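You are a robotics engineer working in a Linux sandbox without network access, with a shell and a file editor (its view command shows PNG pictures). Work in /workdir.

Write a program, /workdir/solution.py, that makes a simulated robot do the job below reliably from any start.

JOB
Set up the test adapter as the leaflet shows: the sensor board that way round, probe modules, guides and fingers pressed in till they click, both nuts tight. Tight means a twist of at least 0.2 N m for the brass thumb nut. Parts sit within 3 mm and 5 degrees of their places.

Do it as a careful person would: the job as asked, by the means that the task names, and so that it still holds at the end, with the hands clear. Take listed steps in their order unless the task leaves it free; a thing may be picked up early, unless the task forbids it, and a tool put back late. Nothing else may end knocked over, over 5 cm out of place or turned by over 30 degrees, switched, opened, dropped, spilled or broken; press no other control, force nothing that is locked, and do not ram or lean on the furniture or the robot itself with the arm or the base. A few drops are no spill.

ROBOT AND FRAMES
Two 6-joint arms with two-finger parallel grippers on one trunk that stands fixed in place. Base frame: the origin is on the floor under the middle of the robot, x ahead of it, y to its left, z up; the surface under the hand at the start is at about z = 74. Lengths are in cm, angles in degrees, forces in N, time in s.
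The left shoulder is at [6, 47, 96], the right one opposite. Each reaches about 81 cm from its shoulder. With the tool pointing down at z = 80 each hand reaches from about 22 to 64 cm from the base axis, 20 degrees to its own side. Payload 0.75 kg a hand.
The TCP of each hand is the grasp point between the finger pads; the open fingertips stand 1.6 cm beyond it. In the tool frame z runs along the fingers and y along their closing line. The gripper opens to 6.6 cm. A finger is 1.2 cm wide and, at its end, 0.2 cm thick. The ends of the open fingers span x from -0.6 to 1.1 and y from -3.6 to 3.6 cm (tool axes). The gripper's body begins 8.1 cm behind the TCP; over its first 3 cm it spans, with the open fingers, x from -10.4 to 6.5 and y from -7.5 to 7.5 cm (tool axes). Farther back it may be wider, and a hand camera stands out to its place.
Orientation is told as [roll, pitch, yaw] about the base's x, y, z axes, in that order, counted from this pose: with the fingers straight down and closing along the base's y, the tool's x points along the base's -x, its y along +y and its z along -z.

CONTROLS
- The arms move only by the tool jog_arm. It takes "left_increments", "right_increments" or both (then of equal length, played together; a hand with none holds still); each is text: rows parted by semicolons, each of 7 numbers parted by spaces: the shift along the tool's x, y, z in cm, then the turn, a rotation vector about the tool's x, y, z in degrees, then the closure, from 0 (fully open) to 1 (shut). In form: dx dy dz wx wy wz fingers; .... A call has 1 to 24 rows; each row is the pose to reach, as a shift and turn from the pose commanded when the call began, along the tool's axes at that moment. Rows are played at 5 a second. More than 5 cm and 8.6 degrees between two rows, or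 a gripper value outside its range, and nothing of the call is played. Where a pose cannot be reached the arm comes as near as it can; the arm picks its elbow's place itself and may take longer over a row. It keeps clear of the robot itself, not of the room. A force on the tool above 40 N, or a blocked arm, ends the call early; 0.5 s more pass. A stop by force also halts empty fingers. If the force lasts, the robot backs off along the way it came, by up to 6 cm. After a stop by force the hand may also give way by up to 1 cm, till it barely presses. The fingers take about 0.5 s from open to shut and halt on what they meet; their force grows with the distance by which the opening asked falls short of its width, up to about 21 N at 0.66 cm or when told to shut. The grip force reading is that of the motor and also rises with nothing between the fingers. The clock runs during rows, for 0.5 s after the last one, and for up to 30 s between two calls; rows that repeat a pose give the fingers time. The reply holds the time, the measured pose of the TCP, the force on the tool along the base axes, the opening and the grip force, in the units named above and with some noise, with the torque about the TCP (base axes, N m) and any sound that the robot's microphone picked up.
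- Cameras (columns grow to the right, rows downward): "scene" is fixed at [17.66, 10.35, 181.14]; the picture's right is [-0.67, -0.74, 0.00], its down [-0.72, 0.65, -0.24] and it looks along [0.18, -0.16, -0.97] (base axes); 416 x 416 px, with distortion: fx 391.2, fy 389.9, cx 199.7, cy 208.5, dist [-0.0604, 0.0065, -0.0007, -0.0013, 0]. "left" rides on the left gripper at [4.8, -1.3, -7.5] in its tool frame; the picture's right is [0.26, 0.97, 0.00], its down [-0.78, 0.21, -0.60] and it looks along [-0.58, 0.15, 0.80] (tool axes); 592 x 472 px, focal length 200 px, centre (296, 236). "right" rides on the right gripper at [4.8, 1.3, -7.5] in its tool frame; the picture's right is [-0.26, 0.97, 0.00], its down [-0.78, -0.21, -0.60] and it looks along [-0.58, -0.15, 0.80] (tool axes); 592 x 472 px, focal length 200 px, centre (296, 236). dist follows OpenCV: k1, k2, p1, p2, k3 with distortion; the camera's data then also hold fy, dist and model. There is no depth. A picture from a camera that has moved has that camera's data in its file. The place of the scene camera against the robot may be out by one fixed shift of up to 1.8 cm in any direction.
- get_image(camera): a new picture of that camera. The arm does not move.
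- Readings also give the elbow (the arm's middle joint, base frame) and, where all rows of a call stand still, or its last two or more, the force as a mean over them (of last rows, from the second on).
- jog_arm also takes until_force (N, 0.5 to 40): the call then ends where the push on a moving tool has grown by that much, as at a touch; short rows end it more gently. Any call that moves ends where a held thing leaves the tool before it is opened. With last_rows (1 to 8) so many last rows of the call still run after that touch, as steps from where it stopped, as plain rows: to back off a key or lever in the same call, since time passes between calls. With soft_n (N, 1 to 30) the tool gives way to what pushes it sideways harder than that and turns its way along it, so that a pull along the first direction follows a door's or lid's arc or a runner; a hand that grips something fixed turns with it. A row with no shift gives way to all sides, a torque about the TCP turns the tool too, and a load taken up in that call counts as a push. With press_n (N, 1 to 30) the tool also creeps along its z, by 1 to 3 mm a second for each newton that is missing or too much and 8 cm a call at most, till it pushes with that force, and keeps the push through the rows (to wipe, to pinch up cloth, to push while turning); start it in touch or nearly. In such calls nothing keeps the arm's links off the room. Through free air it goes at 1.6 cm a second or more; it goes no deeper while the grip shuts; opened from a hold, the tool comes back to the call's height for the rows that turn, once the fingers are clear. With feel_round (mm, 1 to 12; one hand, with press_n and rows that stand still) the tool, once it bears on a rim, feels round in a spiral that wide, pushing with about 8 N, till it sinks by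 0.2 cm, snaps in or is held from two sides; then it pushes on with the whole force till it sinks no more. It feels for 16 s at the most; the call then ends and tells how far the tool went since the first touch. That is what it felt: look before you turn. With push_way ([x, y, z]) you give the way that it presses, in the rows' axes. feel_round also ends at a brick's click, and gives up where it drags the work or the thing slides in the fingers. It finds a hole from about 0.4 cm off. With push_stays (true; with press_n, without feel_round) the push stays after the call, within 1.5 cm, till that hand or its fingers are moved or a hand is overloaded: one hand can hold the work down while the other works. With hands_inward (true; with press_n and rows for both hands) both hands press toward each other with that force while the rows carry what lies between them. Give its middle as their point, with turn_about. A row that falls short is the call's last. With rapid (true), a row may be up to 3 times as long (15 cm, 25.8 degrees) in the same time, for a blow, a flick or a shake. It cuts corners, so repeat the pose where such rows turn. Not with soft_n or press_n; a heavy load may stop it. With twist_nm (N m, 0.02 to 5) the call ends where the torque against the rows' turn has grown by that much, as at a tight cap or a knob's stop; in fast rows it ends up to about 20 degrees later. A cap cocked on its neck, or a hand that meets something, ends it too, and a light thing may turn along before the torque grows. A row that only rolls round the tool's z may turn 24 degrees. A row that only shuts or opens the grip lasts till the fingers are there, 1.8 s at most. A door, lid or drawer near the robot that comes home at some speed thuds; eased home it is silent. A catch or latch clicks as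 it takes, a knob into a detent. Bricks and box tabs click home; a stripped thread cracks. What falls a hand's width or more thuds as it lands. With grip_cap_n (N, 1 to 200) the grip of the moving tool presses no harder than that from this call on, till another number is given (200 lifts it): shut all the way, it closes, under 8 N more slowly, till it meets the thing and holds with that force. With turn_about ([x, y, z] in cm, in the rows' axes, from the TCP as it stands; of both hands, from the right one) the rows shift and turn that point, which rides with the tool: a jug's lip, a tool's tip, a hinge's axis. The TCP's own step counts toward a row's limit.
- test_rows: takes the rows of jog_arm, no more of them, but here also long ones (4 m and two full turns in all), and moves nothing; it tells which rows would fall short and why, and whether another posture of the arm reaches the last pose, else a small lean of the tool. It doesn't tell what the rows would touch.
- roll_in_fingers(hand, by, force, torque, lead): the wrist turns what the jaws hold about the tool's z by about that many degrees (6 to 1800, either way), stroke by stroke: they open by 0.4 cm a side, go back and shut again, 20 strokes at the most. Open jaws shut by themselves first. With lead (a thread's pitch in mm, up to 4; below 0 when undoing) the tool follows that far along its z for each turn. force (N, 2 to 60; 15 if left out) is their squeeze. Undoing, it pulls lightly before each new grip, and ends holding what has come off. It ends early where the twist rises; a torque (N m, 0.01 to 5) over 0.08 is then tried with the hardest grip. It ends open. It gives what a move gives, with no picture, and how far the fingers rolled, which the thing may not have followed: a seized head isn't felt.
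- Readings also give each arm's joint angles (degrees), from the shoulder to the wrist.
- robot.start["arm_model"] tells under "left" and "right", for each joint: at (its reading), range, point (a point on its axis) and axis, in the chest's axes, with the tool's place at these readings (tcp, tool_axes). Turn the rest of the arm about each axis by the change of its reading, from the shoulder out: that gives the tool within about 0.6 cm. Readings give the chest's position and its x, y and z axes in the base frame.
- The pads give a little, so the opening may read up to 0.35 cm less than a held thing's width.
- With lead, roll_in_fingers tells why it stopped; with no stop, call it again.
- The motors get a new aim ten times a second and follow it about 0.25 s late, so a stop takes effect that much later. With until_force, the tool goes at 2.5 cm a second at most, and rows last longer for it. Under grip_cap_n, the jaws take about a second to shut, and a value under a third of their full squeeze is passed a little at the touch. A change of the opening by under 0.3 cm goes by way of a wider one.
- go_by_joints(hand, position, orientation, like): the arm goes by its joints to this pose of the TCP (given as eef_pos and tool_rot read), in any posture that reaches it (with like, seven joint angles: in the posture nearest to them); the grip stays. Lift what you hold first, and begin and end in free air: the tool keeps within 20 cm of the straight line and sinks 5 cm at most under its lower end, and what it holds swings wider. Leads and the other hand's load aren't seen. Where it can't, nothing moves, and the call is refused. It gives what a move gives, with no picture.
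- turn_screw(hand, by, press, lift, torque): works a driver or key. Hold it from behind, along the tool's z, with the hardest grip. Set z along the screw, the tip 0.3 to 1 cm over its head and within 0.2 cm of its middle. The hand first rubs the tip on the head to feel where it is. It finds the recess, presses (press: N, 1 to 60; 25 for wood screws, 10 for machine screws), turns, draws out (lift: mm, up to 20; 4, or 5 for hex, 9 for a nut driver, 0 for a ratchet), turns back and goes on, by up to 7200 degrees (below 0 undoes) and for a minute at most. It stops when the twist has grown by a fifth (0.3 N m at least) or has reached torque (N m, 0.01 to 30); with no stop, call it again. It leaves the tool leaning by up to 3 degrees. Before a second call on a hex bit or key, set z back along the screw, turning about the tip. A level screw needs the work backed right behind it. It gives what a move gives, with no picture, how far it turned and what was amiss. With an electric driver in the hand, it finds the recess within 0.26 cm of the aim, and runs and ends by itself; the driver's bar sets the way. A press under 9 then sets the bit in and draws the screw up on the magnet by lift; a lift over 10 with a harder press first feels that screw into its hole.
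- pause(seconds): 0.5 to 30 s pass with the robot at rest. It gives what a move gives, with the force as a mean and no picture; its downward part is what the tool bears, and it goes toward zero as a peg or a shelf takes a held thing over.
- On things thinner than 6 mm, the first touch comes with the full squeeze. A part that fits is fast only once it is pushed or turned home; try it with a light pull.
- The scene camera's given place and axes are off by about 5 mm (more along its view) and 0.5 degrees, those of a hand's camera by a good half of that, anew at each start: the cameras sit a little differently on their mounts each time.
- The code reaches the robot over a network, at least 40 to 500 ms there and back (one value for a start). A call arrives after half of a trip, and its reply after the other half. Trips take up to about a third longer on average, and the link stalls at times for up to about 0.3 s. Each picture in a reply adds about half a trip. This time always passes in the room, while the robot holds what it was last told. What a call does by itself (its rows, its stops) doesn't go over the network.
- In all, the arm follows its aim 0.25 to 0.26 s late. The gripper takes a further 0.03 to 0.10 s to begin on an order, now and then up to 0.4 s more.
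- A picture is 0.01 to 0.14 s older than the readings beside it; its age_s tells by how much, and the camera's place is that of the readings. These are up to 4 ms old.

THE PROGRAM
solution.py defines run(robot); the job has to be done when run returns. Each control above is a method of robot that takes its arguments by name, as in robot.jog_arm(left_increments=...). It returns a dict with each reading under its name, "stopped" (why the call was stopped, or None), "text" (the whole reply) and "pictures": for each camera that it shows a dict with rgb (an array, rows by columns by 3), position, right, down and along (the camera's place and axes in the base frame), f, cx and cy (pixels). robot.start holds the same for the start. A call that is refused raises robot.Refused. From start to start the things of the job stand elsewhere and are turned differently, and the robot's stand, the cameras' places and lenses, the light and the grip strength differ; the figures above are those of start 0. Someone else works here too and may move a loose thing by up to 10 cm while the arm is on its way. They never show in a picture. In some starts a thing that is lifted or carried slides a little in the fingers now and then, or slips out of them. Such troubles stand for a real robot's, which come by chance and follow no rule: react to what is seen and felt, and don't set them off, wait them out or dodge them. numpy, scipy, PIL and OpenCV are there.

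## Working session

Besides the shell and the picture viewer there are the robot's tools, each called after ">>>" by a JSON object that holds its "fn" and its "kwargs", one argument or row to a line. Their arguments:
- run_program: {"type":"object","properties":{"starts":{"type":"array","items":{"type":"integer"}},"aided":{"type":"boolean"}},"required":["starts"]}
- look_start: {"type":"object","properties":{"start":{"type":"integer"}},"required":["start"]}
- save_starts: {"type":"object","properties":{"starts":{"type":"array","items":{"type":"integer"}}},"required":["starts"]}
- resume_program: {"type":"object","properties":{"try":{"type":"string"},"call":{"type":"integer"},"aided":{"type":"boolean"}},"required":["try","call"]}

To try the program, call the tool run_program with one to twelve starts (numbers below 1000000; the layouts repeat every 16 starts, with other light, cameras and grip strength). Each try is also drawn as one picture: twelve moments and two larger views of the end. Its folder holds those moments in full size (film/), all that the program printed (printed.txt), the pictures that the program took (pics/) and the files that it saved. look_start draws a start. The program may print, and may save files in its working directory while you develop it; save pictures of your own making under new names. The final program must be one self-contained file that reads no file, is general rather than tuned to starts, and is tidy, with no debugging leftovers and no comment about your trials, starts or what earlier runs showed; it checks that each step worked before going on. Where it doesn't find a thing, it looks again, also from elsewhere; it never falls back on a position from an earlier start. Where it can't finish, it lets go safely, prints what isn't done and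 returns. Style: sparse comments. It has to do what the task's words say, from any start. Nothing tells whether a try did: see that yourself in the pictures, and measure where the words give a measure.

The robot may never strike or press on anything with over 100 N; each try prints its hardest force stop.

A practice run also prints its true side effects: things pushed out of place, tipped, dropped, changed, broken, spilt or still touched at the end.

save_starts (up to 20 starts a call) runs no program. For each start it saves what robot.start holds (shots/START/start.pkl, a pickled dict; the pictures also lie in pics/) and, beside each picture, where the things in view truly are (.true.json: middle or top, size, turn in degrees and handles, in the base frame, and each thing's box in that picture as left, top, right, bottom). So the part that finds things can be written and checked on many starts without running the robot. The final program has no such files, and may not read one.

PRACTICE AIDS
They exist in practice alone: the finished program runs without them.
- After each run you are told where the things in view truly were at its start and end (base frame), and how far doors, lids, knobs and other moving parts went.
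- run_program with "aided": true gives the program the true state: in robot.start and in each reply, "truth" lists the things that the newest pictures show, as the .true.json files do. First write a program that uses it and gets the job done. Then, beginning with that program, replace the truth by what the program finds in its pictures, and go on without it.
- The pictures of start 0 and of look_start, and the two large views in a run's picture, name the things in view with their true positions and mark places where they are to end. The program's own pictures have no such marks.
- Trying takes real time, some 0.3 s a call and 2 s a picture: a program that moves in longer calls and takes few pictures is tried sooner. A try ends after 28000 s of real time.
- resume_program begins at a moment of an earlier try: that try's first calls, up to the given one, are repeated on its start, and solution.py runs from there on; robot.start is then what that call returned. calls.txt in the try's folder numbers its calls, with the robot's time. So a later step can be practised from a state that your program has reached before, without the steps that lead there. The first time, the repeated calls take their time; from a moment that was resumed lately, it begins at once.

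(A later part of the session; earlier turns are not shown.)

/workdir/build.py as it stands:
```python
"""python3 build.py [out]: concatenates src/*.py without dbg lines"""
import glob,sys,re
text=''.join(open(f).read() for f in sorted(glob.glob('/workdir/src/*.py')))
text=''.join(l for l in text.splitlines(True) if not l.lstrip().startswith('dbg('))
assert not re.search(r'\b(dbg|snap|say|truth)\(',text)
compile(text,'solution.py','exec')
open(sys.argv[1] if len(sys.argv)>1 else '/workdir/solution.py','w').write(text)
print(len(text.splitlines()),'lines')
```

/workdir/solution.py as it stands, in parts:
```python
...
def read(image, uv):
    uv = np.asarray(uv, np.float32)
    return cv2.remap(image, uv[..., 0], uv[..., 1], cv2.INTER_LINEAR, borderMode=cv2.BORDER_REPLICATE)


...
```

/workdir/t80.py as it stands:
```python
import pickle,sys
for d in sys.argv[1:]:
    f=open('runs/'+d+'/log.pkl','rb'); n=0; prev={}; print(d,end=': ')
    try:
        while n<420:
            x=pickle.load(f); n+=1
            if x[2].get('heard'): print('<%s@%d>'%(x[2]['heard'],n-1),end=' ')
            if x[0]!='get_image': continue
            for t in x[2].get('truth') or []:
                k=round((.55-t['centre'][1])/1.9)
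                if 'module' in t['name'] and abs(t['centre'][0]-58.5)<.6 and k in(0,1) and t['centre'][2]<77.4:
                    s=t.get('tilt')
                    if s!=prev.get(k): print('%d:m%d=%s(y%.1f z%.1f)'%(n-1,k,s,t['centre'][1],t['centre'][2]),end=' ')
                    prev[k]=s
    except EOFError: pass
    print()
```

>>> {"fn": "run_program", "kwargs": {
  "starts": [1117,1113,1111,1104],
  "aided": true
}}

```text
start 1117: the program ran to its end; ended at 191 s after 93 calls; force stops 0; side effects: none; picture: runs/068_start1117/film.png
truly, at the start (base frame, cm): white board carrier middle [47.3, 30.6, 75.8], turned -94.0 degrees; green sensor board middle [56.1, 30.1, 76.0], turned -94.0 degrees; brown bridge bar middle [64.0, 29.6, 75.7], turned -94.0 degrees; short black sleeve middle [46.4, 1.1, 74.9], turned -56.0 degrees; tall silver sleeve middle [46.2, 8.4, 75.5], turned -90.0 degrees; short black sleeve middle [48.1, -3.9, 74.9], turned -117.0 degrees; red probe module middle [34.1, -28.4, 76.1], turned -55.0 degrees; blue probe module middle [39.6, -36.2, 76.1], turned -55.0 degrees; yellow probe module middle [38.8, -25.0, 76.1], turned -55.0 degrees; yellow probe module middle [41.6, -28.9, 76.1], turned -55.0 degrees; red probe module middle [36.9, -32.3, 76.1], turned -55.0 degrees; blue probe module middle [42.4, -40.1, 76.1], turned -55.0 degrees; black board guide middle [44.4, -32.8, 75.7], turned -55.0 degrees; brass thumb nut middle [63.6, -37.7, 74.7], turned -86.0 degrees; black board guide middle [47.1, -36.8, 75.7], turned -55.0 degrees; brass thumb nut middle [56.3, -43.8, 74.7], turned -93.0 degrees
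truly, at the end (base frame, cm): white board carrier middle [47.3, 30.6, 75.8], turned -94.0 degrees; green sensor board middle [56.1, 30.1, 76.0], turned -94.0 degrees; brown bridge bar middle [64.0, 29.6, 75.7], turned -94.0 degrees; short black sleeve middle [46.4, 1.1, 74.9], turned -56.0 degrees; tall silver sleeve middle [46.2, 8.4, 75.5], turned -90.0 degrees; short black sleeve middle [48.1, -3.9, 74.9], turned -117.0 degrees; tall silver sleeve middle [50.1, -12.1, 75.5], turned -126.0 degrees; red probe module middle [58.5, 0.5, 77.1], turned 93.0 degrees; blue probe module middle [58.5, -1.4, 77.1], turned 91.0 degrees; yellow probe module middle [38.9, -25.1, 76.1], turned -55.0 degrees; yellow probe module middle [41.6, -29.0, 76.1], turned -55.0 degrees; red probe module middle [36.9, -32.3, 76.1], turned -55.0 degrees; blue probe module middle [42.4, -40.2, 76.1], turned -55.0 degrees; black board guide middle [44.4, -32.9, 75.7], turned -55.0 degrees; brass thumb nut middle [63.6, -37.7, 74.7], turned -86.0 degrees; black board guide middle [47.1, -36.8, 75.7], turned -55.0 degrees

start 1113: the program ran to its end; ended at 302 s after 148 calls; force stops 0; side effects: none; picture: runs/068_start1113/film.png
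truly, at the start (base frame, cm): white board carrier middle [49.2, 18.5, 75.8], turned -74.0 degrees; green sensor board middle [57.7, 20.8, 76.0], turned -74.0 degrees; brown bridge bar middle [65.3, 22.9, 75.7], turned -74.0 degrees; short black sleeve middle [45.5, -11.3, 74.9], turned -73.0 degrees; tall silver sleeve middle [51.2, 2.8, 75.5], turned -90.0 degrees; short black sleeve middle [46.0, 3.4, 74.9], turned -55.0 degrees; tall silver sleeve middle [56.6, -21.1, 75.5], turned -76.0 degrees; red probe module middle [42.8, -20.1, 76.1], turned -124.0 degrees; blue probe module middle [37.4, -28.0, 76.1], turned -124.0 degrees; yellow probe module middle [47.6, -23.4, 76.1], turned -124.0 degrees; yellow probe module middle [44.9, -27.3, 76.1], turned -124.0 degrees; red probe module middle [40.1, -24.1, 76.1], turned -124.0 degrees; blue probe module middle [34.7, -32.0, 76.1], turned -124.0 degrees; black board guide middle [42.2, -31.3, 75.7], turned -124.0 degrees; brass thumb nut middle [56.7, -30.8, 74.7], turned -78.0 degrees; black board guide middle [39.5, -35.3, 75.7], turned -124.0 degrees
truly, at the end (base frame, cm): white board carrier middle [49.2, 18.5, 75.8], turned -74.0 degrees; green sensor board middle [57.7, 20.8, 76.0], turned -74.0 degrees; brown bridge bar middle [65.3, 22.9, 75.7], turned -74.0 degrees; short black sleeve middle [45.5, -11.3, 74.9], turned -73.0 degrees; tall silver sleeve middle [51.2, 2.8, 75.5], turned -90.0 degrees; short black sleeve middle [46.0, 3.4, 74.9], turned -55.0 degrees; tall silver sleeve middle [56.6, -21.1, 75.5], turned -76.0 degrees; red probe module middle [58.5, 0.6, 77.2], turned -88.0 degrees; blue probe module middle [58.5, -1.4, 77.1], turned -88.0 degrees; yellow probe module middle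 [47.6, -23.4, 76.1], turned -124.0 degrees; yellow probe module middle [44.9, -27.3, 76.1], turned -124.0 degrees; red probe module middle [40.1, -24.1, 76.1], turned -124.0 degrees; blue probe module middle [34.7, -32.0, 76.1], turned -124.0 degrees; black board guide middle [42.2, -31.3, 75.7], turned -124.0 degrees; brass thumb nut middle [56.7, -30.8, 74.7], turned -78.0 degrees; black board guide middle [39.5, -35.3, 75.7], turned -124.0 degrees
red probe module: the red probe module has turned too far in the fingers
red probe module: the red probe module has slid round in the fingers

start 1111: the program ran to its end; ended at 192 s after 110 calls; force stops 0; side effects: none; picture: runs/068_start1111/film.png
truly, at the start (base frame, cm): white board carrier middle [59.2, 24.3, 75.8], turned -57.0 degrees; green sensor board middle [66.6, 29.1, 76.0], turned -57.0 degrees; brown bridge bar middle [73.2, 33.5, 75.7], turned -57.0 degrees; short black sleeve middle [49.4, -11.5, 74.9], turned -115.0 degrees; tall silver sleeve middle [42.0, -9.0, 75.5], turned -129.0 degrees; short black sleeve middle [49.2, 5.7, 74.9], turned -91.0 degrees; tall silver sleeve middle [48.4, -18.0, 75.5], turned -55.0 degrees; red probe module middle [46.9, -23.5, 76.1], turned -127.0 degrees; blue probe module middle [41.2, -31.2, 76.1], turned -127.0 degrees; yellow probe module middle [51.6, -26.9, 76.1], turned -127.0 degrees; yellow probe module middle [48.7, -30.8, 76.1], turned -127.0 degrees; red probe module middle [44.1, -27.3, 76.1], turned -127.0 degrees; blue probe module middle [38.3, -35.0, 76.1], turned -127.0 degrees; black board guide middle [45.8, -34.6, 75.7], turned -127.0 degrees; brass thumb nut middle [58.8, -27.4, 74.7], turned -125.0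 degrees; black board guide middle [43.0, -38.5, 75.7], turned -127.0 degrees
truly, at the end (base frame, cm): white board carrier middle [59.2, 24.3, 75.8], turned -57.0 degrees; green sensor board middle [66.6, 29.1, 76.0], turned -57.0 degrees; brown bridge bar middle [73.2, 33.5, 75.7], turned -57.0 degrees; short black sleeve middle [49.4, -11.5, 74.9], turned -115.0 degrees; tall silver sleeve middle [42.0, -9.0, 75.5], turned -129.0 degrees; short black sleeve middle [49.2, 5.7, 74.9], turned -91.0 degrees; tall silver sleeve middle [48.4, -18.0, 75.5], turned -55.0 degrees; red probe module middle [58.4, 0.6, 77.2], turned -89.0 degrees; blue probe module middle [58.6, -1.3, 77.2], turned -87.0 degrees; yellow probe module middle [51.6, -27.0, 76.1], turned -127.0 degrees; yellow probe module middle [48.7, -30.8, 76.1], turned -127.0 degrees; red probe module middle [44.0, -27.4, 76.1], turned -126.0 degrees; blue probe module middle [38.3, -35.1, 76.1], turned -126.0 degrees; black board guide middle [45.9, -34.7, 75.7], turned -126.0 degrees; brass thumb nut middle [58.8, -27.4, 74.7], turned -125.0 degrees; black board guide middle [43.0, -38.5, 75.7], turned -126.0 degrees

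start 1104: the program ran to its end; ended at 188 s after 114 calls; force stops 0; side effects: none; picture: runs/068_start1104/film.png
truly, at the start (base frame, cm): white board carrier middle [38.7, 26.1, 75.8], turned -106.0 degrees; green sensor board middle [47.1, 23.7, 76.0], turned -106.0 degrees; brown bridge bar middle [54.7, 21.5, 75.7], turned -106.0 degrees; short black sleeve middle [43.7, -11.7, 74.9], turned -129.0 degrees; tall silver sleeve middle [43.5, -0.1, 75.5], turned -101.0 degrees; short black sleeve middle [50.0, 2.5, 74.9], turned -61.0 degrees; tall silver sleeve middle [39.8, -7.6, 75.5], turned -73.0 degrees; red probe module middle [46.1, -18.8, 76.1], turned -107.0 degrees; blue probe module middle [43.3, -28.0, 76.1], turned -107.0 degrees; yellow probe module middle [51.6, -20.5, 76.1], turned -107.0 degrees; yellow probe module middle [50.3, -25.1, 76.1], turned -107.0 degrees; red probe module middle [44.7, -23.4, 76.1], turned -107.0 degrees; blue probe module middle [41.9, -32.6, 76.1], turned -107.0 degrees; black board guide middle [48.9, -29.7, 75.7], turned -107.0 degrees; brass thumb nut middle [62.6, -40.3, 74.7], turned -94.0 degrees; black board guide middle [47.5, -34.3, 75.7], turned -107.0 degrees
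truly, at the end (base frame, cm): white board carrier middle [38.7, 26.1, 75.8], turned -106.0 degrees; green sensor board middle [47.1, 23.7, 76.0], turned -106.0 degrees; brown bridge bar middle [54.7, 21.5, 75.7], turned -106.0 degrees; short black sleeve middle [43.7, -11.7, 74.9], turned -129.0 degrees; tall silver sleeve middle [43.5, -0.1, 75.5], turned -101.0 degrees; short black sleeve middle [50.0, 2.5, 74.9], turned -61.0 degrees; tall silver sleeve middle [39.8, -7.6, 75.5], turned -73.0 degrees; red probe module middle [58.5, 0.5, 77.2], turned -89.0 degrees; blue probe module middle [58.5, -1.4, 77.1], turned -88.0 degrees; yellow probe module middle [51.7, -20.5, 76.1], turned -107.0 degrees; yellow probe module middle [50.3, -25.1, 76.1], turned -107.0 degrees; red probe module middle [44.8, -23.4, 76.1], turned -107.0 degrees; blue probe module middle [42.0, -32.6, 76.1], turned -107.0 degrees; black board guide middle [48.9, -29.6, 75.7], turned -107.0 degrees; brass thumb nut middle [62.6, -40.3, 74.7], turned -94.0 degrees; black board guide middle [47.5, -34.2, 75.7], turned -107.0 degrees
```

```bash
cd /workdir; for d in runs/068_*; do echo == $d; grep -h "straighten\|pop" $d/out.txt | cut -c1-170;  done; python3 t80.py $(ls runs | grep 068_)
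```

```text
== runs/068_start1104
  straighten [ 6.49 -1.98  0.  ] [ 0.   -0.01 -0.05] [-4.8, -3.6, 1.8]
  straighten [ 4.59 -0.68  0.  ] [-0.   -0.18 -0.07] [-15.5, -11.4, 4.9]
  straighten [1.84 0.4  0.  ] [ 0.05 -0.13 -0.07] [-5.1, -3.4, 2.9]
  straighten [ 3.5  -1.33  0.  ] [-0.   -0.03 -0.03] [11.0, 7.1, 1.1]
  straighten [ 4.55 -1.67  0.  ] [-0.06 -0.2  -0.04] [-11.8, -8.0, 3.0]
  straighten [ 4.18 -1.25  0.  ] [-0.03 -0.24 -0.05] [-14.6, -11.8, 5.0]
  straighten [ 3.97 -1.09  0.  ] [-0.04 -0.31 -0.05] [-15.1, -10.2, 5.1]
  straighten [ 2.37 -0.26  0.  ] [ 0.01 -0.3  -0.07] [-14.3, -10.5, 5.0]
== runs/068_start1111
  straighten [ 2.55 -0.82  0.  ] [ 0.01  0.   -0.03] [6.1, 3.8, 2.5]
  straighten [ 7.04 -2.99  0.  ] [-0.01  0.02 -0.01] [-3.2, -3.1, 2.3]
  straighten [ 5.88 -2.11  0.  ] [-0.07 -0.2   0.  ] [-16.3, -12.5, 3.3]
  straighten [ 4.76 -1.53  0.  ] [-0.09 -0.29 -0.02] [-14.0, -11.2, 5.5]
  straighten [ 2.96 -0.82  0.  ] [-0.05 -0.22 -0.01] [-19.5, -15.0, 6.1]
  straighten [ 1.41 -0.07  0.  ] [-0.04 -0.24 -0.01] [-19.9, -15.4, 6.2]
== runs/068_start1113
  straighten [ 3.13 -1.23  0.  ] [-0.02  0.01 -0.03] [-1.9, -1.2, 2.2]
  straighten [ 4.93 -2.06  0.  ] [-0.08 -0.17 -0.06] [-15.6, -10.9, 3.6]
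  straighten [ 5.72 -2.38  0.  ] [-0.12 -0.23 -0.05] [-15.2, -12.5, 4.6]
  straighten [ 4.23 -1.63  0.  ] [-0.05 -0.18 -0.08] [-17.4, -13.1, 5.1]
  straighten [ 3.37 -1.2   0.  ] [-0.07 -0.25 -0.08] [-16.0, -11.1, 5.7]
  straighten [ 2.16 -0.24  0.  ] [-0.03 -0.25 -0.08] [-17.0, -12.5, 4.4]
  straighten [ 0.76 -0.2   0.  ] [-0.01 -0.02 -0.03] [-6.7, -3.8, 0.2]
== runs/068_start1117
  straighten [ 3.32 -1.04  0.  ] [-0.   -0.05 -0.02] [-5.8, -5.1, -0.4]
  straighten [ 3.41 -1.13  0.  ] [-0.04 -0.19 -0.02] [-14.2, -11.0, 5.9]
  straighten [ 2.53 -0.47 -0.  ] [-0.02 -0.19 -0.03] [-14.8, -12.3, 6.2]
  straighten [ 1.1  -0.26  0.  ] [-0.04 -0.05 -0.  ] [-13.7, -8.5, 3.8]
068_start1104: <snap@59> 61:m0=7(y0.4 z77.2) 63:m0=4(y0.5 z77.2) 65:m0=2(y0.5 z77.2) <snap@96> 98:m1=4(y-1.4 z77.2) 102:m1=2(y-1.4 z77.2) 106:m1=1(y-1.3 z77.1) 110:m1=2(y-1.4 z77.1) 
068_start1111: <snap@59> 61:m0=2(y0.5 z77.1) <snap@92> 94:m1=6(y-1.5 z77.2) 96:m1=3(y-1.4 z77.2) 98:m1=2(y-1.4 z77.2) 100:m1=4(y-1.3 z77.2) 
068_start1113: <snap@98> 100:m0=6(y0.4 z77.2) 102:m0=5(y0.4 z77.2) 106:m0=2(y0.5 z77.2) 108:m0=1(y0.5 z77.2) 110:m0=2(y0.6 z77.2) <snap@139> 141:m1=1(y-1.4 z77.1) 
068_start1117: <snap@50> 52:m0=2(y0.5 z77.1) 56:m0=0(y0.5 z77.1) <snap@84> 86:m1=1(y-1.4 z77.1) 89:m1=0(y-1.4 z77.1) 
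```

```bash
cd /workdir && cp -r src src_069 && python3 build.py && python3 lint.py solution.py && cp solution.py solution_069.py && wc -l solution.py && grep -n "dbg\|snap(\|say(\|open(" solution.py | head; python3 -c "import ast;ast.parse(open('solution.py').read())"
```

```text
2423 lines
long lines 0
2423 solution.py
```

>>> {"fn": "run_program", "kwargs": {
  "starts": [1204,1205,1206,1207,1208,1209,1210,1211,1212,1213,1214,1215]
}}

```text
start 1204: the program ran to its end; ended at 1831 s after 863 calls; force stops 0; side effects: none; picture: runs/069_start1204/film.png
truly, at the start (base frame, cm): white board carrier middle [50.4, 26.3, 75.8], turned -98.0 degrees; green sensor board middle [59.1, 25.2, 76.0], turned -98.0 degrees; brown bridge bar middle [66.9, 24.1, 75.7], turned -98.0 degrees; short black sleeve middle [46.4, 4.3, 74.9], turned -74.0 degrees; tall silver sleeve middle [57.6, 12.0, 75.5], turned -126.0 degrees; short black sleeve middle [50.5, -8.8, 74.9], turned -120.0 degrees; tall silver sleeve middle [43.8, -13.9, 75.5], turned -85.0 degrees; red probe module middle [41.9, -20.2, 76.1], turned -118.0 degrees; blue probe module middle [37.3, -28.7, 76.1], turned -118.0 degrees; yellow probe module middle [47.0, -23.0, 76.1], turned -118.0 degrees; yellow probe module middle [44.7, -27.2, 76.1], turned -118.0 degrees; red probe module middle [39.6, -24.4, 76.1], turned -118.0 degrees; blue probe module middle [35.1, -32.9, 76.1], turned -118.0 degrees; black board guide middle [42.4, -31.4, 75.7], turned -118.0 degrees; brass thumb nut middle [58.3, -29.0, 74.7], turned -77.0 degrees; black board guide middle [40.2, -35.6, 75.7], turned -118.0 degrees
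truly, at the end (base frame, cm): white board carrier middle [58.5, -4.2, 78.6], turned -90.0 degrees; green sensor board middle [58.5, -4.2, 79.6], turned -90.0 degrees; brown bridge bar middle [58.5, -4.3, 82.3], turned -90.0 degrees; tall silver sleeve middle [58.5, 5.3, 80.3], turned -138.0 degrees; black board guide middle [58.5, 2.7, 79.3], turned -90.0 degrees; brass thumb nut middle [58.5, 5.3, 83.5], turned -96.0 degrees; brass thumb nut middle [58.5, -13.7, 83.5], turned -110.0 degrees; white pressure finger middle [58.5, -0.1, 81.6], turned -91.0 degrees; white pressure finger middle [58.5, -8.5, 81.6], turned -77.0 degrees; orange pressure finger middle [58.5, -4.3, 82.4], turned -72.0 degrees; deep black tote middle [21.0, -86.9, 95.9], turned -90.0 degrees; parts holder middle [41.1, -28.1, 74.6], turned -117.0 degrees

start 1205: the program ran to its end; ended at 1971 s after 933 calls; force stops 0; side effects: none; picture: runs/069_start1205/film.png
truly, at the start (base frame, cm): white board carrier middle [42.9, 24.2, 75.8], turned -97.0 degrees; green sensor board middle [51.7, 23.2, 76.0], turned -97.0 degrees; brown bridge bar middle [59.5, 22.2, 75.7], turned -97.0 degrees; short black sleeve middle [49.5, 0.9, 74.9], turned -66.0 degrees; tall silver sleeve middle [51.5, 9.3, 75.5], turned -123.0 degrees; short black sleeve middle [45.2, -0.1, 74.9], turned -88.0 degrees; tall silver sleeve middle [46.7, -12.9, 75.5], turned -58.0 degrees; red probe module middle [43.8, -21.7, 76.1], turned -119.0 degrees; blue probe module middle [39.1, -30.1, 76.1], turned -119.0 degrees; yellow probe module middle [48.9, -24.5, 76.1], turned -119.0 degrees; yellow probe module middle [46.5, -28.7, 76.1], turned -119.0 degrees; red probe module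 middle [41.5, -25.9, 76.1], turned -119.0 degrees; blue probe module middle [36.8, -34.2, 76.1], turned -119.0 degrees; black board guide middle [44.2, -32.9, 75.7], turned -119.0 degrees; brass thumb nut middle [67.5, -37.2, 74.7], turned -120.0 degrees; black board guide middle [41.9, -37.1, 75.7], turned -119.0 degrees
truly, at the end (base frame, cm): white board carrier middle [58.5, -4.2, 78.6], turned -90.0 degrees; green sensor board middle [58.5, -4.2, 79.6], turned -90.0 degrees; brown bridge bar middle [58.5, -4.2, 82.3], turned -90.0 degrees; tall silver sleeve middle [58.5, 5.3, 80.3], turned -122.0 degrees; black board guide middle [58.5, 2.7, 79.3], turned -91.0 degrees; brass thumb nut middle [58.5, 5.3, 83.5], turned -135.0 degrees; brass thumb nut middle [58.5, -13.7, 83.5], turned -74.0 degrees; white pressure finger middle [58.5, 0.0, 81.6], turned -97.0 degrees; white pressure finger middle [58.5, -8.4, 81.6], turned -75.0 degrees; orange pressure finger middle [58.5, -4.2, 82.4], turned -50.0 degrees; deep black tote middle [21.0, -86.9, 95.9], turned -90.0 degrees; parts holder middle [42.9, -29.6, 74.6], turned -119.0 degrees
nut: the nut is not where it was
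nut: the nut has turned too far in the fingers

start 1206: the program ran to its end; ended at 1771 s after 913 calls; force stops 0; side effects: none; picture: runs/069_start1206/film.png
truly, at the start (base frame, cm): white board carrier middle [54.4, 28.7, 75.8], turned -88.0 degrees; green sensor board middle [63.2, 29.1, 76.0], turned -88.0 degrees; brown bridge bar middle [71.1, 29.4, 75.7], turned -88.0 degrees; short black sleeve middle [43.3, 1.5, 74.9], turned -115.0 degrees; tall silver sleeve middle [48.4, 6.7, 75.5], turned -58.0 degrees; short black sleeve middle [50.4, -2.1, 74.9], turned -51.0 degrees; tall silver sleeve middle [39.5, -4.7, 75.5], turned -86.0 degrees; red probe module middle [44.0, -22.3, 76.1], turned -73.0 degrees; blue probe module middle [46.7, -31.5, 76.1], turned -73.0 degrees; yellow probe module middle [49.5, -20.6, 76.1], turned -73.0 degrees; yellow probe module middle [50.9, -25.2, 76.1], turned -73.0 degrees; red probe module middle [45.3, -26.9, 76.1], turned -73.0 degrees; blue probe module middle [48.1, -36.1, 76.1], turned -73.0 degrees; black board guide middle [52.3, -29.8, 75.7], turned -73.0 degrees; brass thumb nut middle [73.4, -33.7, 74.7], turned -104.0 degrees; black board guide middle [53.7, -34.4, 75.7], turned -73.0 degrees
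truly, at the end (base frame, cm): white board carrier middle [58.5, -4.2, 78.6], turned -90.0 degrees; green sensor board middle [58.5, -4.1, 79.6], turned -90.0 degrees; brown bridge bar middle [58.6, -4.2, 82.3], turned 90.0 degrees; tall silver sleeve middle [58.5, 5.3, 80.3], turned -46.0 degrees; black board guide middle [58.5, 2.7, 79.3], turned -91.0 degrees; brass thumb nut middle [58.5, 5.3, 83.5], turned -125.0 degrees; brass thumb nut middle [58.5, -13.7, 83.5], turned -64.0 degrees; white pressure finger middle [58.6, 0.0, 81.6], turned -103.0 degrees; white pressure finger middle [58.6, -8.4, 81.6], turned -92.0 degrees; orange pressure finger middle [58.5, -4.2, 82.3], turned -99.0 degrees; deep black tote middle [21.0, -86.9, 95.9], turned -90.0 degrees; parts holder middle [48.2, -28.6, 74.6], turned -73.0 degrees
tall sleeve: no finger gets to the tall sleeve
nut: the grip on the nut went wrong

start 1207: the program ran to its end; ended at 1879 s after 991 calls; force stops 0; side effects: none; picture: runs/069_start1207/film.png
truly, at the start (base frame, cm): white board carrier middle [59.2, 24.3, 75.8], turned -57.0 degrees; green sensor board middle [66.6, 29.1, 76.0], turned -57.0 degrees; brown bridge bar middle [73.2, 33.5, 75.7], turned -57.0 degrees; short black sleeve middle [49.4, -11.5, 74.9], turned -115.0 degrees; tall silver sleeve middle [42.0, -9.0, 75.5], turned -129.0 degrees; short black sleeve middle [49.2, 5.7, 74.9], turned -91.0 degrees; tall silver sleeve middle [48.4, -18.0, 75.5], turned -55.0 degrees; red probe module middle [46.9, -23.5, 76.1], turned -127.0 degrees; blue probe module middle [41.2, -31.2, 76.1], turned -127.0 degrees; yellow probe module middle [51.6, -26.9, 76.1], turned -127.0 degrees; yellow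 probe module middle [48.7, -30.8, 76.1], turned -127.0 degrees; red probe module middle [44.1, -27.3, 76.1], turned -127.0 degrees; blue probe module middle [38.3, -35.0, 76.1], turned -127.0 degrees; black board guide middle [45.8, -34.6, 75.7], turned -127.0 degrees; brass thumb nut middle [58.8, -27.4, 74.7], turned -125.0 degrees; black board guide middle [43.0, -38.5, 75.7], turned -127.0 degrees
truly, at the end (base frame, cm): white board carrier middle [58.5, -4.2, 78.6], turned -90.0 degrees; green sensor board middle [58.5, -4.1, 79.6], turned -90.0 degrees; brown bridge bar middle [58.5, -4.2, 82.3], turned -90.0 degrees; tall silver sleeve middle [58.5, 5.3, 80.3], turned -116.0 degrees; black board guide middle [58.5, 2.7, 79.3], turned -90.0 degrees; brass thumb nut middle [58.5, 5.3, 83.5], turned 170.0 degrees; brass thumb nut middle [58.5, -13.7, 83.5], turned -59.0 degrees; white pressure finger middle [58.5, 0.0, 81.6], turned -78.0 degrees; white pressure finger middle [58.5, -8.4, 81.6], turned -75.0 degrees; orange pressure finger middle [58.5, -4.2, 82.3], turned -71.0 degrees; deep black tote middle [21.0, -86.9, 95.9], turned -90.0 degrees; parts holder middle [45.1, -31.0, 74.6], turned -126.0 degrees
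blue probe module: the blue probe module has slid round in the fingers

start 1208: the program ran to its end; ended at 1763 s after 872 calls; force stops 0; side effects: none; picture: runs/069_start1208/film.png
truly, at the start (base frame, cm): white board carrier middle [45.9, 32.0, 75.8], turned -125.0 degrees; green sensor board middle [53.1, 27.0, 76.0], turned -125.0 degrees; brown bridge bar middle [59.6, 22.4, 75.7], turned -125.0 degrees; short black sleeve middle [44.8, -13.1, 74.9], turned -98.0 degrees; tall silver sleeve middle [42.3, -3.4, 75.5], turned -66.0 degrees; short black sleeve middle [52.0, -18.1, 74.9], turned -71.0 degrees; tall silver sleeve middle [46.8, -18.6, 75.5], turned -64.0 degrees; red probe module middle [43.2, -25.3, 76.1], turned -115.0 degrees; blue probe module middle [39.1, -33.9, 76.1], turned -115.0 degrees; yellow probe module middle [48.5, -27.7, 76.1], turned -115.0 degrees; yellow probe module middle [46.4, -32.1, 76.1], turned -115.0 degrees; red probe module middle [41.2, -29.6, 76.1], turned -115.0 degrees; blue probe module middle [37.1, -38.3, 76.1], turned -115.0 degrees; black board guide middle [44.4, -36.4, 75.7], turned -115.0 degrees; brass thumb nut middle [69.8, -42.1, 74.7], turned -65.0 degrees; black board guide middle [42.3, -40.8, 75.7], turned -115.0 degrees
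truly, at the end (base frame, cm): white board carrier middle [58.5, -4.2, 78.6], turned -90.0 degrees; green sensor board middle [58.5, -4.2, 79.6], turned -90.0 degrees; brown bridge bar middle [58.6, -4.2, 82.3], turned 90.0 degrees; tall silver sleeve middle [58.5, 5.3, 80.3], turned -55.0 degrees; black board guide middle [58.6, 2.7, 79.3], turned -91.0 degrees; brass thumb nut middle [58.5, 5.3, 83.5], turned -101.0 degrees; brass thumb nut middle [58.5, -13.7, 83.5], turned 158.0 degrees; white pressure finger middle [58.6, 0.0, 81.6], turned -90.0 degrees; white pressure finger middle [58.6, -8.4, 81.6], turned -77.0 degrees; orange pressure finger middle [58.5, -4.2, 82.3], turned -73.0 degrees; deep black tote middle [21.0, -86.9, 95.9], turned -90.0 degrees; parts holder middle [42.7, -33.0, 74.6], turned -116.0 degrees

start 1209: the program ran to its end; ended at 1758 s after 907 calls; force stops 0; side effects: none; picture: runs/069_start1209/film.png
truly, at the start (base frame, cm): white board carrier middle [49.2, 18.5, 75.8], turned -74.0 degrees; green sensor board middle [57.7, 20.8, 76.0], turned -74.0 degrees; brown bridge bar middle [65.3, 22.9, 75.7], turned -74.0 degrees; short black sleeve middle [45.5, -11.3, 74.9], turned -73.0 degrees; tall silver sleeve middle [51.2, 2.8, 75.5], turned -90.0 degrees; short black sleeve middle [46.0, 3.4, 74.9], turned -55.0 degrees; tall silver sleeve middle [56.6, -21.1, 75.5], turned -76.0 degrees; red probe module middle [42.8, -20.1, 76.1], turned -124.0 degrees; blue probe module middle [37.4, -28.0, 76.1], turned -124.0 degrees; yellow probe module middle [47.6, -23.4, 76.1], turned -124.0 degrees; yellow probe module middle [44.9, -27.3, 76.1], turned -124.0 degrees; red probe module middle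 [40.1, -24.1, 76.1], turned -124.0 degrees; blue probe module middle [34.7, -32.0, 76.1], turned -124.0 degrees; black board guide middle [42.2, -31.3, 75.7], turned -124.0 degrees; brass thumb nut middle [56.7, -30.8, 74.7], turned -78.0 degrees; black board guide middle [39.5, -35.3, 75.7], turned -124.0 degrees
truly, at the end (base frame, cm): white board carrier middle [58.5, -4.3, 78.6], turned -90.0 degrees; green sensor board middle [58.5, -4.3, 79.6], turned -90.0 degrees; brown bridge bar middle [58.5, -4.2, 82.3], turned -90.0 degrees; tall silver sleeve middle [58.5, 5.3, 80.3], turned -91.0 degrees; black board guide middle [58.5, 2.6, 79.3], turned -90.0 degrees; brass thumb nut middle [58.5, 5.3, 83.5], turned -99.0 degrees; brass thumb nut middle [58.5, -13.7, 83.5], turned -63.0 degrees; white pressure finger middle [58.5, 0.0, 81.6], turned -92.0 degrees; white pressure finger middle [58.5, -8.4, 81.6], turned -74.0 degrees; orange pressure finger middle [58.5, -4.2, 82.4], turned -73.0 degrees; deep black tote middle [21.0, -86.9, 95.9], turned -90.0 degrees; parts holder middle [41.3, -27.9, 74.6], turned -124.0 degrees

start 1210: the program ran to its end; ended at 2038 s after 1052 calls; force stops 1, the hardest at 40 N; side effects: none; picture: runs/069_start1210/film.png
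truly, at the start (base frame, cm): white board carrier middle [39.8, 25.3, 75.8], turned -84.0 degrees; green sensor board middle [48.6, 26.2, 76.0], turned -84.0 degrees; brown bridge bar middle [56.4, 27.0, 75.7], turned -84.0 degrees; short black sleeve middle [53.6, 11.4, 74.9], turned -74.0 degrees; tall silver sleeve middle [46.6, 8.5, 75.5], turned -115.0 degrees; short black sleeve middle [54.2, -18.9, 74.9], turned -79.0 degrees; tall silver sleeve middle [51.4, -1.8, 75.5], turned -90.0 degrees; red probe module middle [37.3, -28.1, 76.1], turned -59.0 degrees; blue probe module middle [42.1, -36.4, 76.1], turned -59.0 degrees; yellow probe module middle [42.3, -25.2, 76.1], turned -59.0 degrees; yellow probe module middle [44.7, -29.3, 76.1], turned -59.0 degrees; red probe module middle [39.7, -32.2, 76.1], turned -59.0 degrees; blue probe module middle [44.6, -40.5, 76.1], turned -59.0 degrees; black board guide middle [47.1, -33.4, 75.7], turned -59.0 degrees; brass thumb nut middle [75.1, -31.2, 74.7], turned -112.0 degrees; black board guide middle [49.6, -37.6, 75.7], turned -59.0 degrees
truly, at the end (base frame, cm): white board carrier middle [58.5, -4.2, 78.6], turned 90.0 degrees; green sensor board middle [58.4, -4.2, 79.6], turned -90.0 degrees; brown bridge bar middle [58.5, -4.2, 82.3], turned -90.0 degrees; short black sleeve middle [58.5, 5.3, 77.1], turned -75.0 degrees; tall silver sleeve middle [58.5, 5.3, 80.3], turned -104.0 degrees; black board guide middle [58.5, 2.7, 79.3], turned -91.0 degrees; brass thumb nut middle [58.5, 5.3, 83.5], turned -90.0 degrees; brass thumb nut middle [58.5, -13.7, 83.5], turned -86.0 degrees; white pressure finger middle [58.5, 0.0, 81.6], turned -74.0 degrees; white pressure finger middle [58.5,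 -8.4, 81.6], turned -55.0 degrees; orange pressure finger middle [58.5, -4.2, 82.4], turned -40.0 degrees; deep black tote middle [21.0, -86.9, 95.9], turned -90.0 degrees; parts holder middle [43.0, -32.7, 74.6], turned -59.0 degrees
guide: the guide has turned too far in the fingers
nut: the grip on the nut went wrong
nut: stopped in row 2 (right hand): the force on the tool passed its limit at 40 N (the readings are from after the stop)
nut: the fingers miss the nut

start 1211: the program ran to its end; ended at 216 s after 95 calls; force stops 0; side effects: none; picture: runs/069_start1211/film.png
truly, at the start (base frame, cm): white board carrier middle [36.2, 28.9, 75.8], turned -109.0 degrees; green sensor board middle [44.6, 26.1, 76.0], turned -109.0 degrees; brown bridge bar middle [52.1, 23.6, 75.7], turned -109.0 degrees; short black sleeve middle [47.1, -0.1, 74.9], turned -64.0 degrees; tall silver sleeve middle [49.7, 7.3, 75.5], turned -88.0 degrees; tall silver sleeve middle [42.3, -14.1, 75.5], turned -114.0 degrees; red probe module middle [43.9, -28.4, 76.1], turned -75.0 degrees; blue probe module middle [46.5, -37.6, 76.1], turned -75.0 degrees; yellow probe module middle [49.5, -26.8, 76.1], turned -75.0 degrees; yellow probe module middle [50.8, -31.5, 76.1], turned -75.0 degrees; red probe module middle [45.2, -33.0, 76.1], turned -75.0 degrees; blue probe module middle [47.7, -42.2, 76.1], turned -75.0 degrees; black board guide middle [52.1, -36.1, 75.7], turned -75.0 degrees; brass thumb nut middle [69.5, -37.9, 74.7], turned -86.0 degrees; black board guide middle [53.3, -40.7, 75.7], turned -75.0 degrees; brass thumb nut middle [71.1, -43.0, 74.7], turned -54.0 degrees
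truly, at the end (base frame, cm): white board carrier middle [36.2, 28.9, 75.8], turned -109.0 degrees; green sensor board middle [44.6, 26.1, 76.0], turned -109.0 degrees; brown bridge bar middle [52.1, 23.6, 75.7], turned -109.0 degrees; short black sleeve middle [47.1, -0.1, 74.9], turned -64.0 degrees; tall silver sleeve middle [49.7, 7.3, 75.5], turned -88.0 degrees; short black sleeve middle [47.8, -12.5, 74.9], turned -126.0 degrees; tall silver sleeve middle [42.3, -14.1, 75.5], turned -114.0 degrees; red probe module middle [43.9, -28.4, 76.1], turned -75.0 degrees; blue probe module middle [46.5, -37.6, 76.1], turned -75.0 degrees; yellow probe module middle [49.5, -26.8, 76.1], turned -75.0 degrees; yellow probe module middle [50.8, -31.5, 76.1], turned -75.0 degrees; red probe module middle [45.2, -33.0, 76.1], turned -75.0 degrees; blue probe module middle [47.7, -42.2, 76.1], turned -75.0 degrees; black board guide middle [52.1, -36.1, 75.7], turned -75.0 degrees; brass thumb nut middle [69.5, -37.9, 74.7], turned -86.0 degrees; black board guide middle [53.3, -40.7, 75.7], turned -75.0 degrees
Stopped: not found: sensor board. Not done: red probe module, blue probe module, yellow probe module, yellow probe module, red probe module, blue probe module, short sleeve, short sleeve, carrier, guide, guide, sensor board, tall sleeve, tall sleeve, bar, nut, nut, white finger, orange finger, white finger.

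start 1212: the program ran to its end; ended at 1796 s after 871 calls; force stops 0; side effects: none; picture: runs/069_start1212/film.png
truly, at the start (base frame, cm): white board carrier middle [38.4, 23.4, 75.8], turned -65.0 degrees; green sensor board middle [46.4, 27.2, 76.0], turned -65.0 degrees; brown bridge bar middle [53.6, 30.5, 75.7], turned -65.0 degrees; short black sleeve middle [50.5, -7.0, 74.9], turned -94.0 degrees; tall silver sleeve middle [41.5, 5.5, 75.5], turned -73.0 degrees; short black sleeve middle [50.5, 0.3, 74.9], turned -66.0 degrees; tall silver sleeve middle [39.4, -1.7, 75.5], turned -80.0 degrees; red probe module middle [35.7, -24.6, 76.1], turned -68.0 degrees; blue probe module middle [39.3, -33.5, 76.1], turned -68.0 degrees; yellow probe module middle [41.1, -22.5, 76.1], turned -68.0 degrees; yellow probe module middle [42.9, -26.9, 76.1], turned -68.0 degrees; red probe module middle [37.5, -29.1, 76.1], turned -68.0 degrees; blue probe module middle [41.1, -38.0, 76.1], turned -68.0 degrees; black board guide middle [44.7, -31.4, 75.7], turned -68.0 degrees; brass thumb nut middle [75.7, -38.4, 74.7], turned -122.0 degrees; black board guide middle [46.4, -35.8, 75.7], turned -68.0 degrees
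truly, at the end (base frame, cm): white board carrier middle [58.5, -4.2, 78.6], turned 90.0 degrees; green sensor board middle [58.5, -4.1, 79.6], turned -90.0 degrees; brown bridge bar middle [58.5, -4.2, 82.3], turned -90.0 degrees; tall silver sleeve middle [58.5, 5.4, 80.3], turned -60.0 degrees; black board guide middle [58.5, 2.7, 79.3], turned -90.0 degrees; brass thumb nut middle [58.5, 5.3, 83.5], turned -134.0 degrees; brass thumb nut middle [58.5, -13.7, 83.5], turned -94.0 degrees; white pressure finger middle [58.6, 0.0, 81.6], turned -117.0 degrees; white pressure finger middle [58.5, -8.4, 81.6], turned -93.0 degrees; orange pressure finger middle [58.5, -4.2, 82.3], turned -100.0 degrees; deep black tote middle [21.0, -86.9, 95.9], turned -90.0 degrees; parts holder middle [41.0, -30.4, 74.6], turned -67.0 degrees; plate rest middle [46.1, 27.0, 74.6], turned -65.0 degrees

start 1213: the program ran to its end; ended at 2501 s after 1262 calls; force stops 0; side effects: none; picture: runs/069_start1213/film.png
truly, at the start (base frame, cm): white board carrier middle [47.3, 30.6, 75.8], turned -94.0 degrees; green sensor board middle [56.1, 30.1, 76.0], turned -94.0 degrees; brown bridge bar middle [64.0, 29.6, 75.7], turned -94.0 degrees; short black sleeve middle [46.4, 1.1, 74.9], turned -56.0 degrees; tall silver sleeve middle [46.2, 8.4, 75.5], turned -90.0 degrees; short black sleeve middle [48.1, -3.9, 74.9], turned -117.0 degrees; tall silver sleeve middle [50.1, -12.1, 75.5], turned -126.0 degrees; red probe module middle [34.1, -28.4, 76.1], turned -55.0 degrees; blue probe module middle [39.6, -36.2, 76.1], turned -55.0 degrees; yellow probe module middle [38.8, -25.0, 76.1], turned -55.0 degrees; yellow probe module middle [41.6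, -28.9, 76.1], turned -55.0 degrees; red probe module middle [36.9, -32.3, 76.1], turned -55.0 degrees; blue probe module middle [42.4, -40.1, 76.1], turned -55.0 degrees; black board guide middle [44.4, -32.8, 75.7], turned -55.0 degrees; brass thumb nut middle [63.6, -37.7, 74.7], turned -86.0 degrees; black board guide middle [47.1, -36.8, 75.7], turned -55.0 degrees
truly, at the end (base frame, cm): white board carrier middle [58.5, -4.2, 78.6], turned -90.0 degrees; green sensor board middle [58.6, -4.3, 79.6], turned -90.0 degrees; brown bridge bar middle [58.5, -4.2, 82.3], turned -90.0 degrees; short black sleeve middle [58.6, 5.3, 77.1], turned -56.0 degrees; tall silver sleeve middle [58.5, 5.4, 80.3], turned -160.0 degrees; black board guide middle [58.5, 2.6, 79.3], turned -91.0 degrees; brass thumb nut middle [58.5, 5.3, 83.5], turned -88.0 degrees; black board guide middle [58.5, -11.1, 79.3], turned 89.0 degrees; brass thumb nut middle [58.5, -13.7, 83.5], turned -85.0 degrees; white pressure finger middle [58.5, 0.0, 81.6], turned -42.0 degrees; white pressure finger middle [58.5, -8.4, 81.6], turned -54.0 degrees; orange pressure finger middle [58.5, -4.2, 82.4], turned -53.0 degrees; deep black tote middle [21.0, -86.9, 95.9], turned -90.0 degrees; parts holder middle [40.5, -32.0, 74.6], turned -54.0 degrees
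red probe module: the red probe module has slid round in the fingers
red probe module: the red probe module has slid round in the fingers
red probe module: the red probe module has turned too far in the fingers
yellow probe module: the yellow probe module is not in its holder
carrier: stopped in row 20 (left hand): the held thing left the tool
carrier: the carrier is not on its seat
carrier: stopped in row 6 (left hand): the held thing left the tool
carrier: stopped in row 6 (left hand): the held thing left the tool
guide: the guide does not sit right
tall sleeve: the tall sleeve is not where it was
tall sleeve: the tall sleeve is not where it was
nut: stopped in row 5 (right hand): the held thing left the tool
nut: stopped in row 4 (right hand): the held thing left the tool
Not done for sure: 1 of the parts that click in may not be fast.

start 1214: the program ran to its end; ended at 1923 s after 943 calls; force stops 0; side effects: none; picture: runs/069_start1214/film.png
truly, at the start (base frame, cm): white board carrier middle [42.8, 18.9, 75.8], turned -66.0 degrees; green sensor board middle [50.9, 22.4, 76.0], turned -66.0 degrees; brown bridge bar middle [58.1, 25.6, 75.7], turned -66.0 degrees; short black sleeve middle [44.1, -1.3, 74.9], turned -95.0 degrees; tall silver sleeve middle [42.6, -5.0, 75.5], turned -103.0 degrees; short black sleeve middle [49.2, -13.0, 74.9], turned -84.0 degrees; tall silver sleeve middle [47.2, -18.5, 75.5], turned -58.0 degrees; red probe module middle [36.0, -28.7, 76.1], turned -58.0 degrees; blue probe module middle [41.1, -36.8, 76.1], turned -58.0 degrees; yellow probe module middle [40.9, -25.6, 76.1], turned -58.0 degrees; yellow probe module middle [43.4, -29.6, 76.1], turned -58.0 degrees; red probe module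 middle [38.5, -32.7, 76.1], turned -58.0 degrees; blue probe module middle [43.6, -40.8, 76.1], turned -58.0 degrees; black board guide middle [46.0, -33.7, 75.7], turned -58.0 degrees; brass thumb nut middle [63.3, -38.0, 74.7], turned -109.0 degrees; black board guide middle [48.5, -37.8, 75.7], turned -58.0 degrees
truly, at the end (base frame, cm): white board carrier middle [58.5, -4.1, 78.6], turned -90.0 degrees; green sensor board middle [58.6, -4.1, 79.6], turned -90.0 degrees; brown bridge bar middle [58.5, -4.2, 82.3], turned -90.0 degrees; tall silver sleeve middle [58.5, 5.3, 80.3], turned -91.0 degrees; black board guide middle [58.5, 2.7, 79.3], turned -90.0 degrees; brass thumb nut middle [58.5, -13.7, 83.5], turned -111.0 degrees; black board guide middle [58.5, -11.0, 79.3], turned -90.0 degrees; brass thumb nut middle [58.5, 5.3, 83.5], turned -158.0 degrees; white pressure finger middle [58.5, 0.0, 81.6], turned -103.0 degrees; white pressure finger middle [58.5, -8.4, 81.6], turned -77.0 degrees; orange pressure finger middle [58.5, -4.2, 82.3], turned -54.0 degrees; deep black tote middle [21.0, -86.9, 95.9], turned -90.0 degrees; parts holder middle [42.0, -33.4, 74.6], turned -58.0 degrees

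start 1215: the program ran to its end; ended at 2005 s after 958 calls; force stops 0; side effects: none; picture: runs/069_start1215/film.png
truly, at the start (base frame, cm): white board carrier middle [40.6, 30.3, 75.8], turned -127.0 degrees; green sensor board middle [47.7, 25.1, 76.0], turned -127.0 degrees; brown bridge bar middle [54.0, 20.3, 75.7], turned -127.0 degrees; short black sleeve middle [42.7, -1.6, 74.9], turned -112.0 degrees; tall silver sleeve middle [41.9, 4.4, 75.5], turned -59.0 degrees; short black sleeve middle [46.6, -5.8, 74.9], turned -118.0 degrees; tall silver sleeve middle [50.9, -3.2, 75.5], turned -83.0 degrees; red probe module middle [47.2, -19.3, 76.1], turned -122.0 degrees; blue probe module middle [42.2, -27.4, 76.1], turned -122.0 degrees; yellow probe module middle [52.2, -22.3, 76.1], turned -122.0 degrees; yellow probe module middle [49.6, -26.4, 76.1], turned -122.0 degrees; red probe module middle [44.7, -23.3, 76.1], turned -122.0 degrees; blue probe module middle [39.7, -31.5, 76.1], turned -122.0 degrees; black board guide middle [47.1, -30.5, 75.7], turned -122.0 degrees; brass thumb nut middle [67.0, -40.6, 74.7], turned -102.0 degrees; black board guide middle [44.6, -34.6, 75.7], turned -122.0 degrees
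truly, at the end (base frame, cm): white board carrier middle [58.5, -4.2, 78.6], turned -90.0 degrees; green sensor board middle [58.5, -4.2, 79.6], turned -90.0 degrees; brown bridge bar middle [58.5, -4.2, 82.3], turned 90.0 degrees; tall silver sleeve middle [58.5, 5.3, 80.3], turned -58.0 degrees; black board guide middle [58.5, 2.7, 79.3], turned -90.0 degrees; brass thumb nut middle [58.5, 5.3, 83.5], turned -145.0 degrees; brass thumb nut middle [58.5, -13.7, 83.5], turned -64.0 degrees; white pressure finger middle [58.5, 0.0, 81.6], turned -102.0 degrees; white pressure finger middle [58.5, -8.4, 81.6], turned -91.0 degrees; orange pressure finger middle [58.5, -4.2, 82.4], turned -100.0 degrees; deep black tote middle [21.0, -86.9, 95.9], turned -90.0 degrees; parts holder middle [45.5, -27.2, 74.6], turned -122.0 degrees
guide: the guide is not where it was
```

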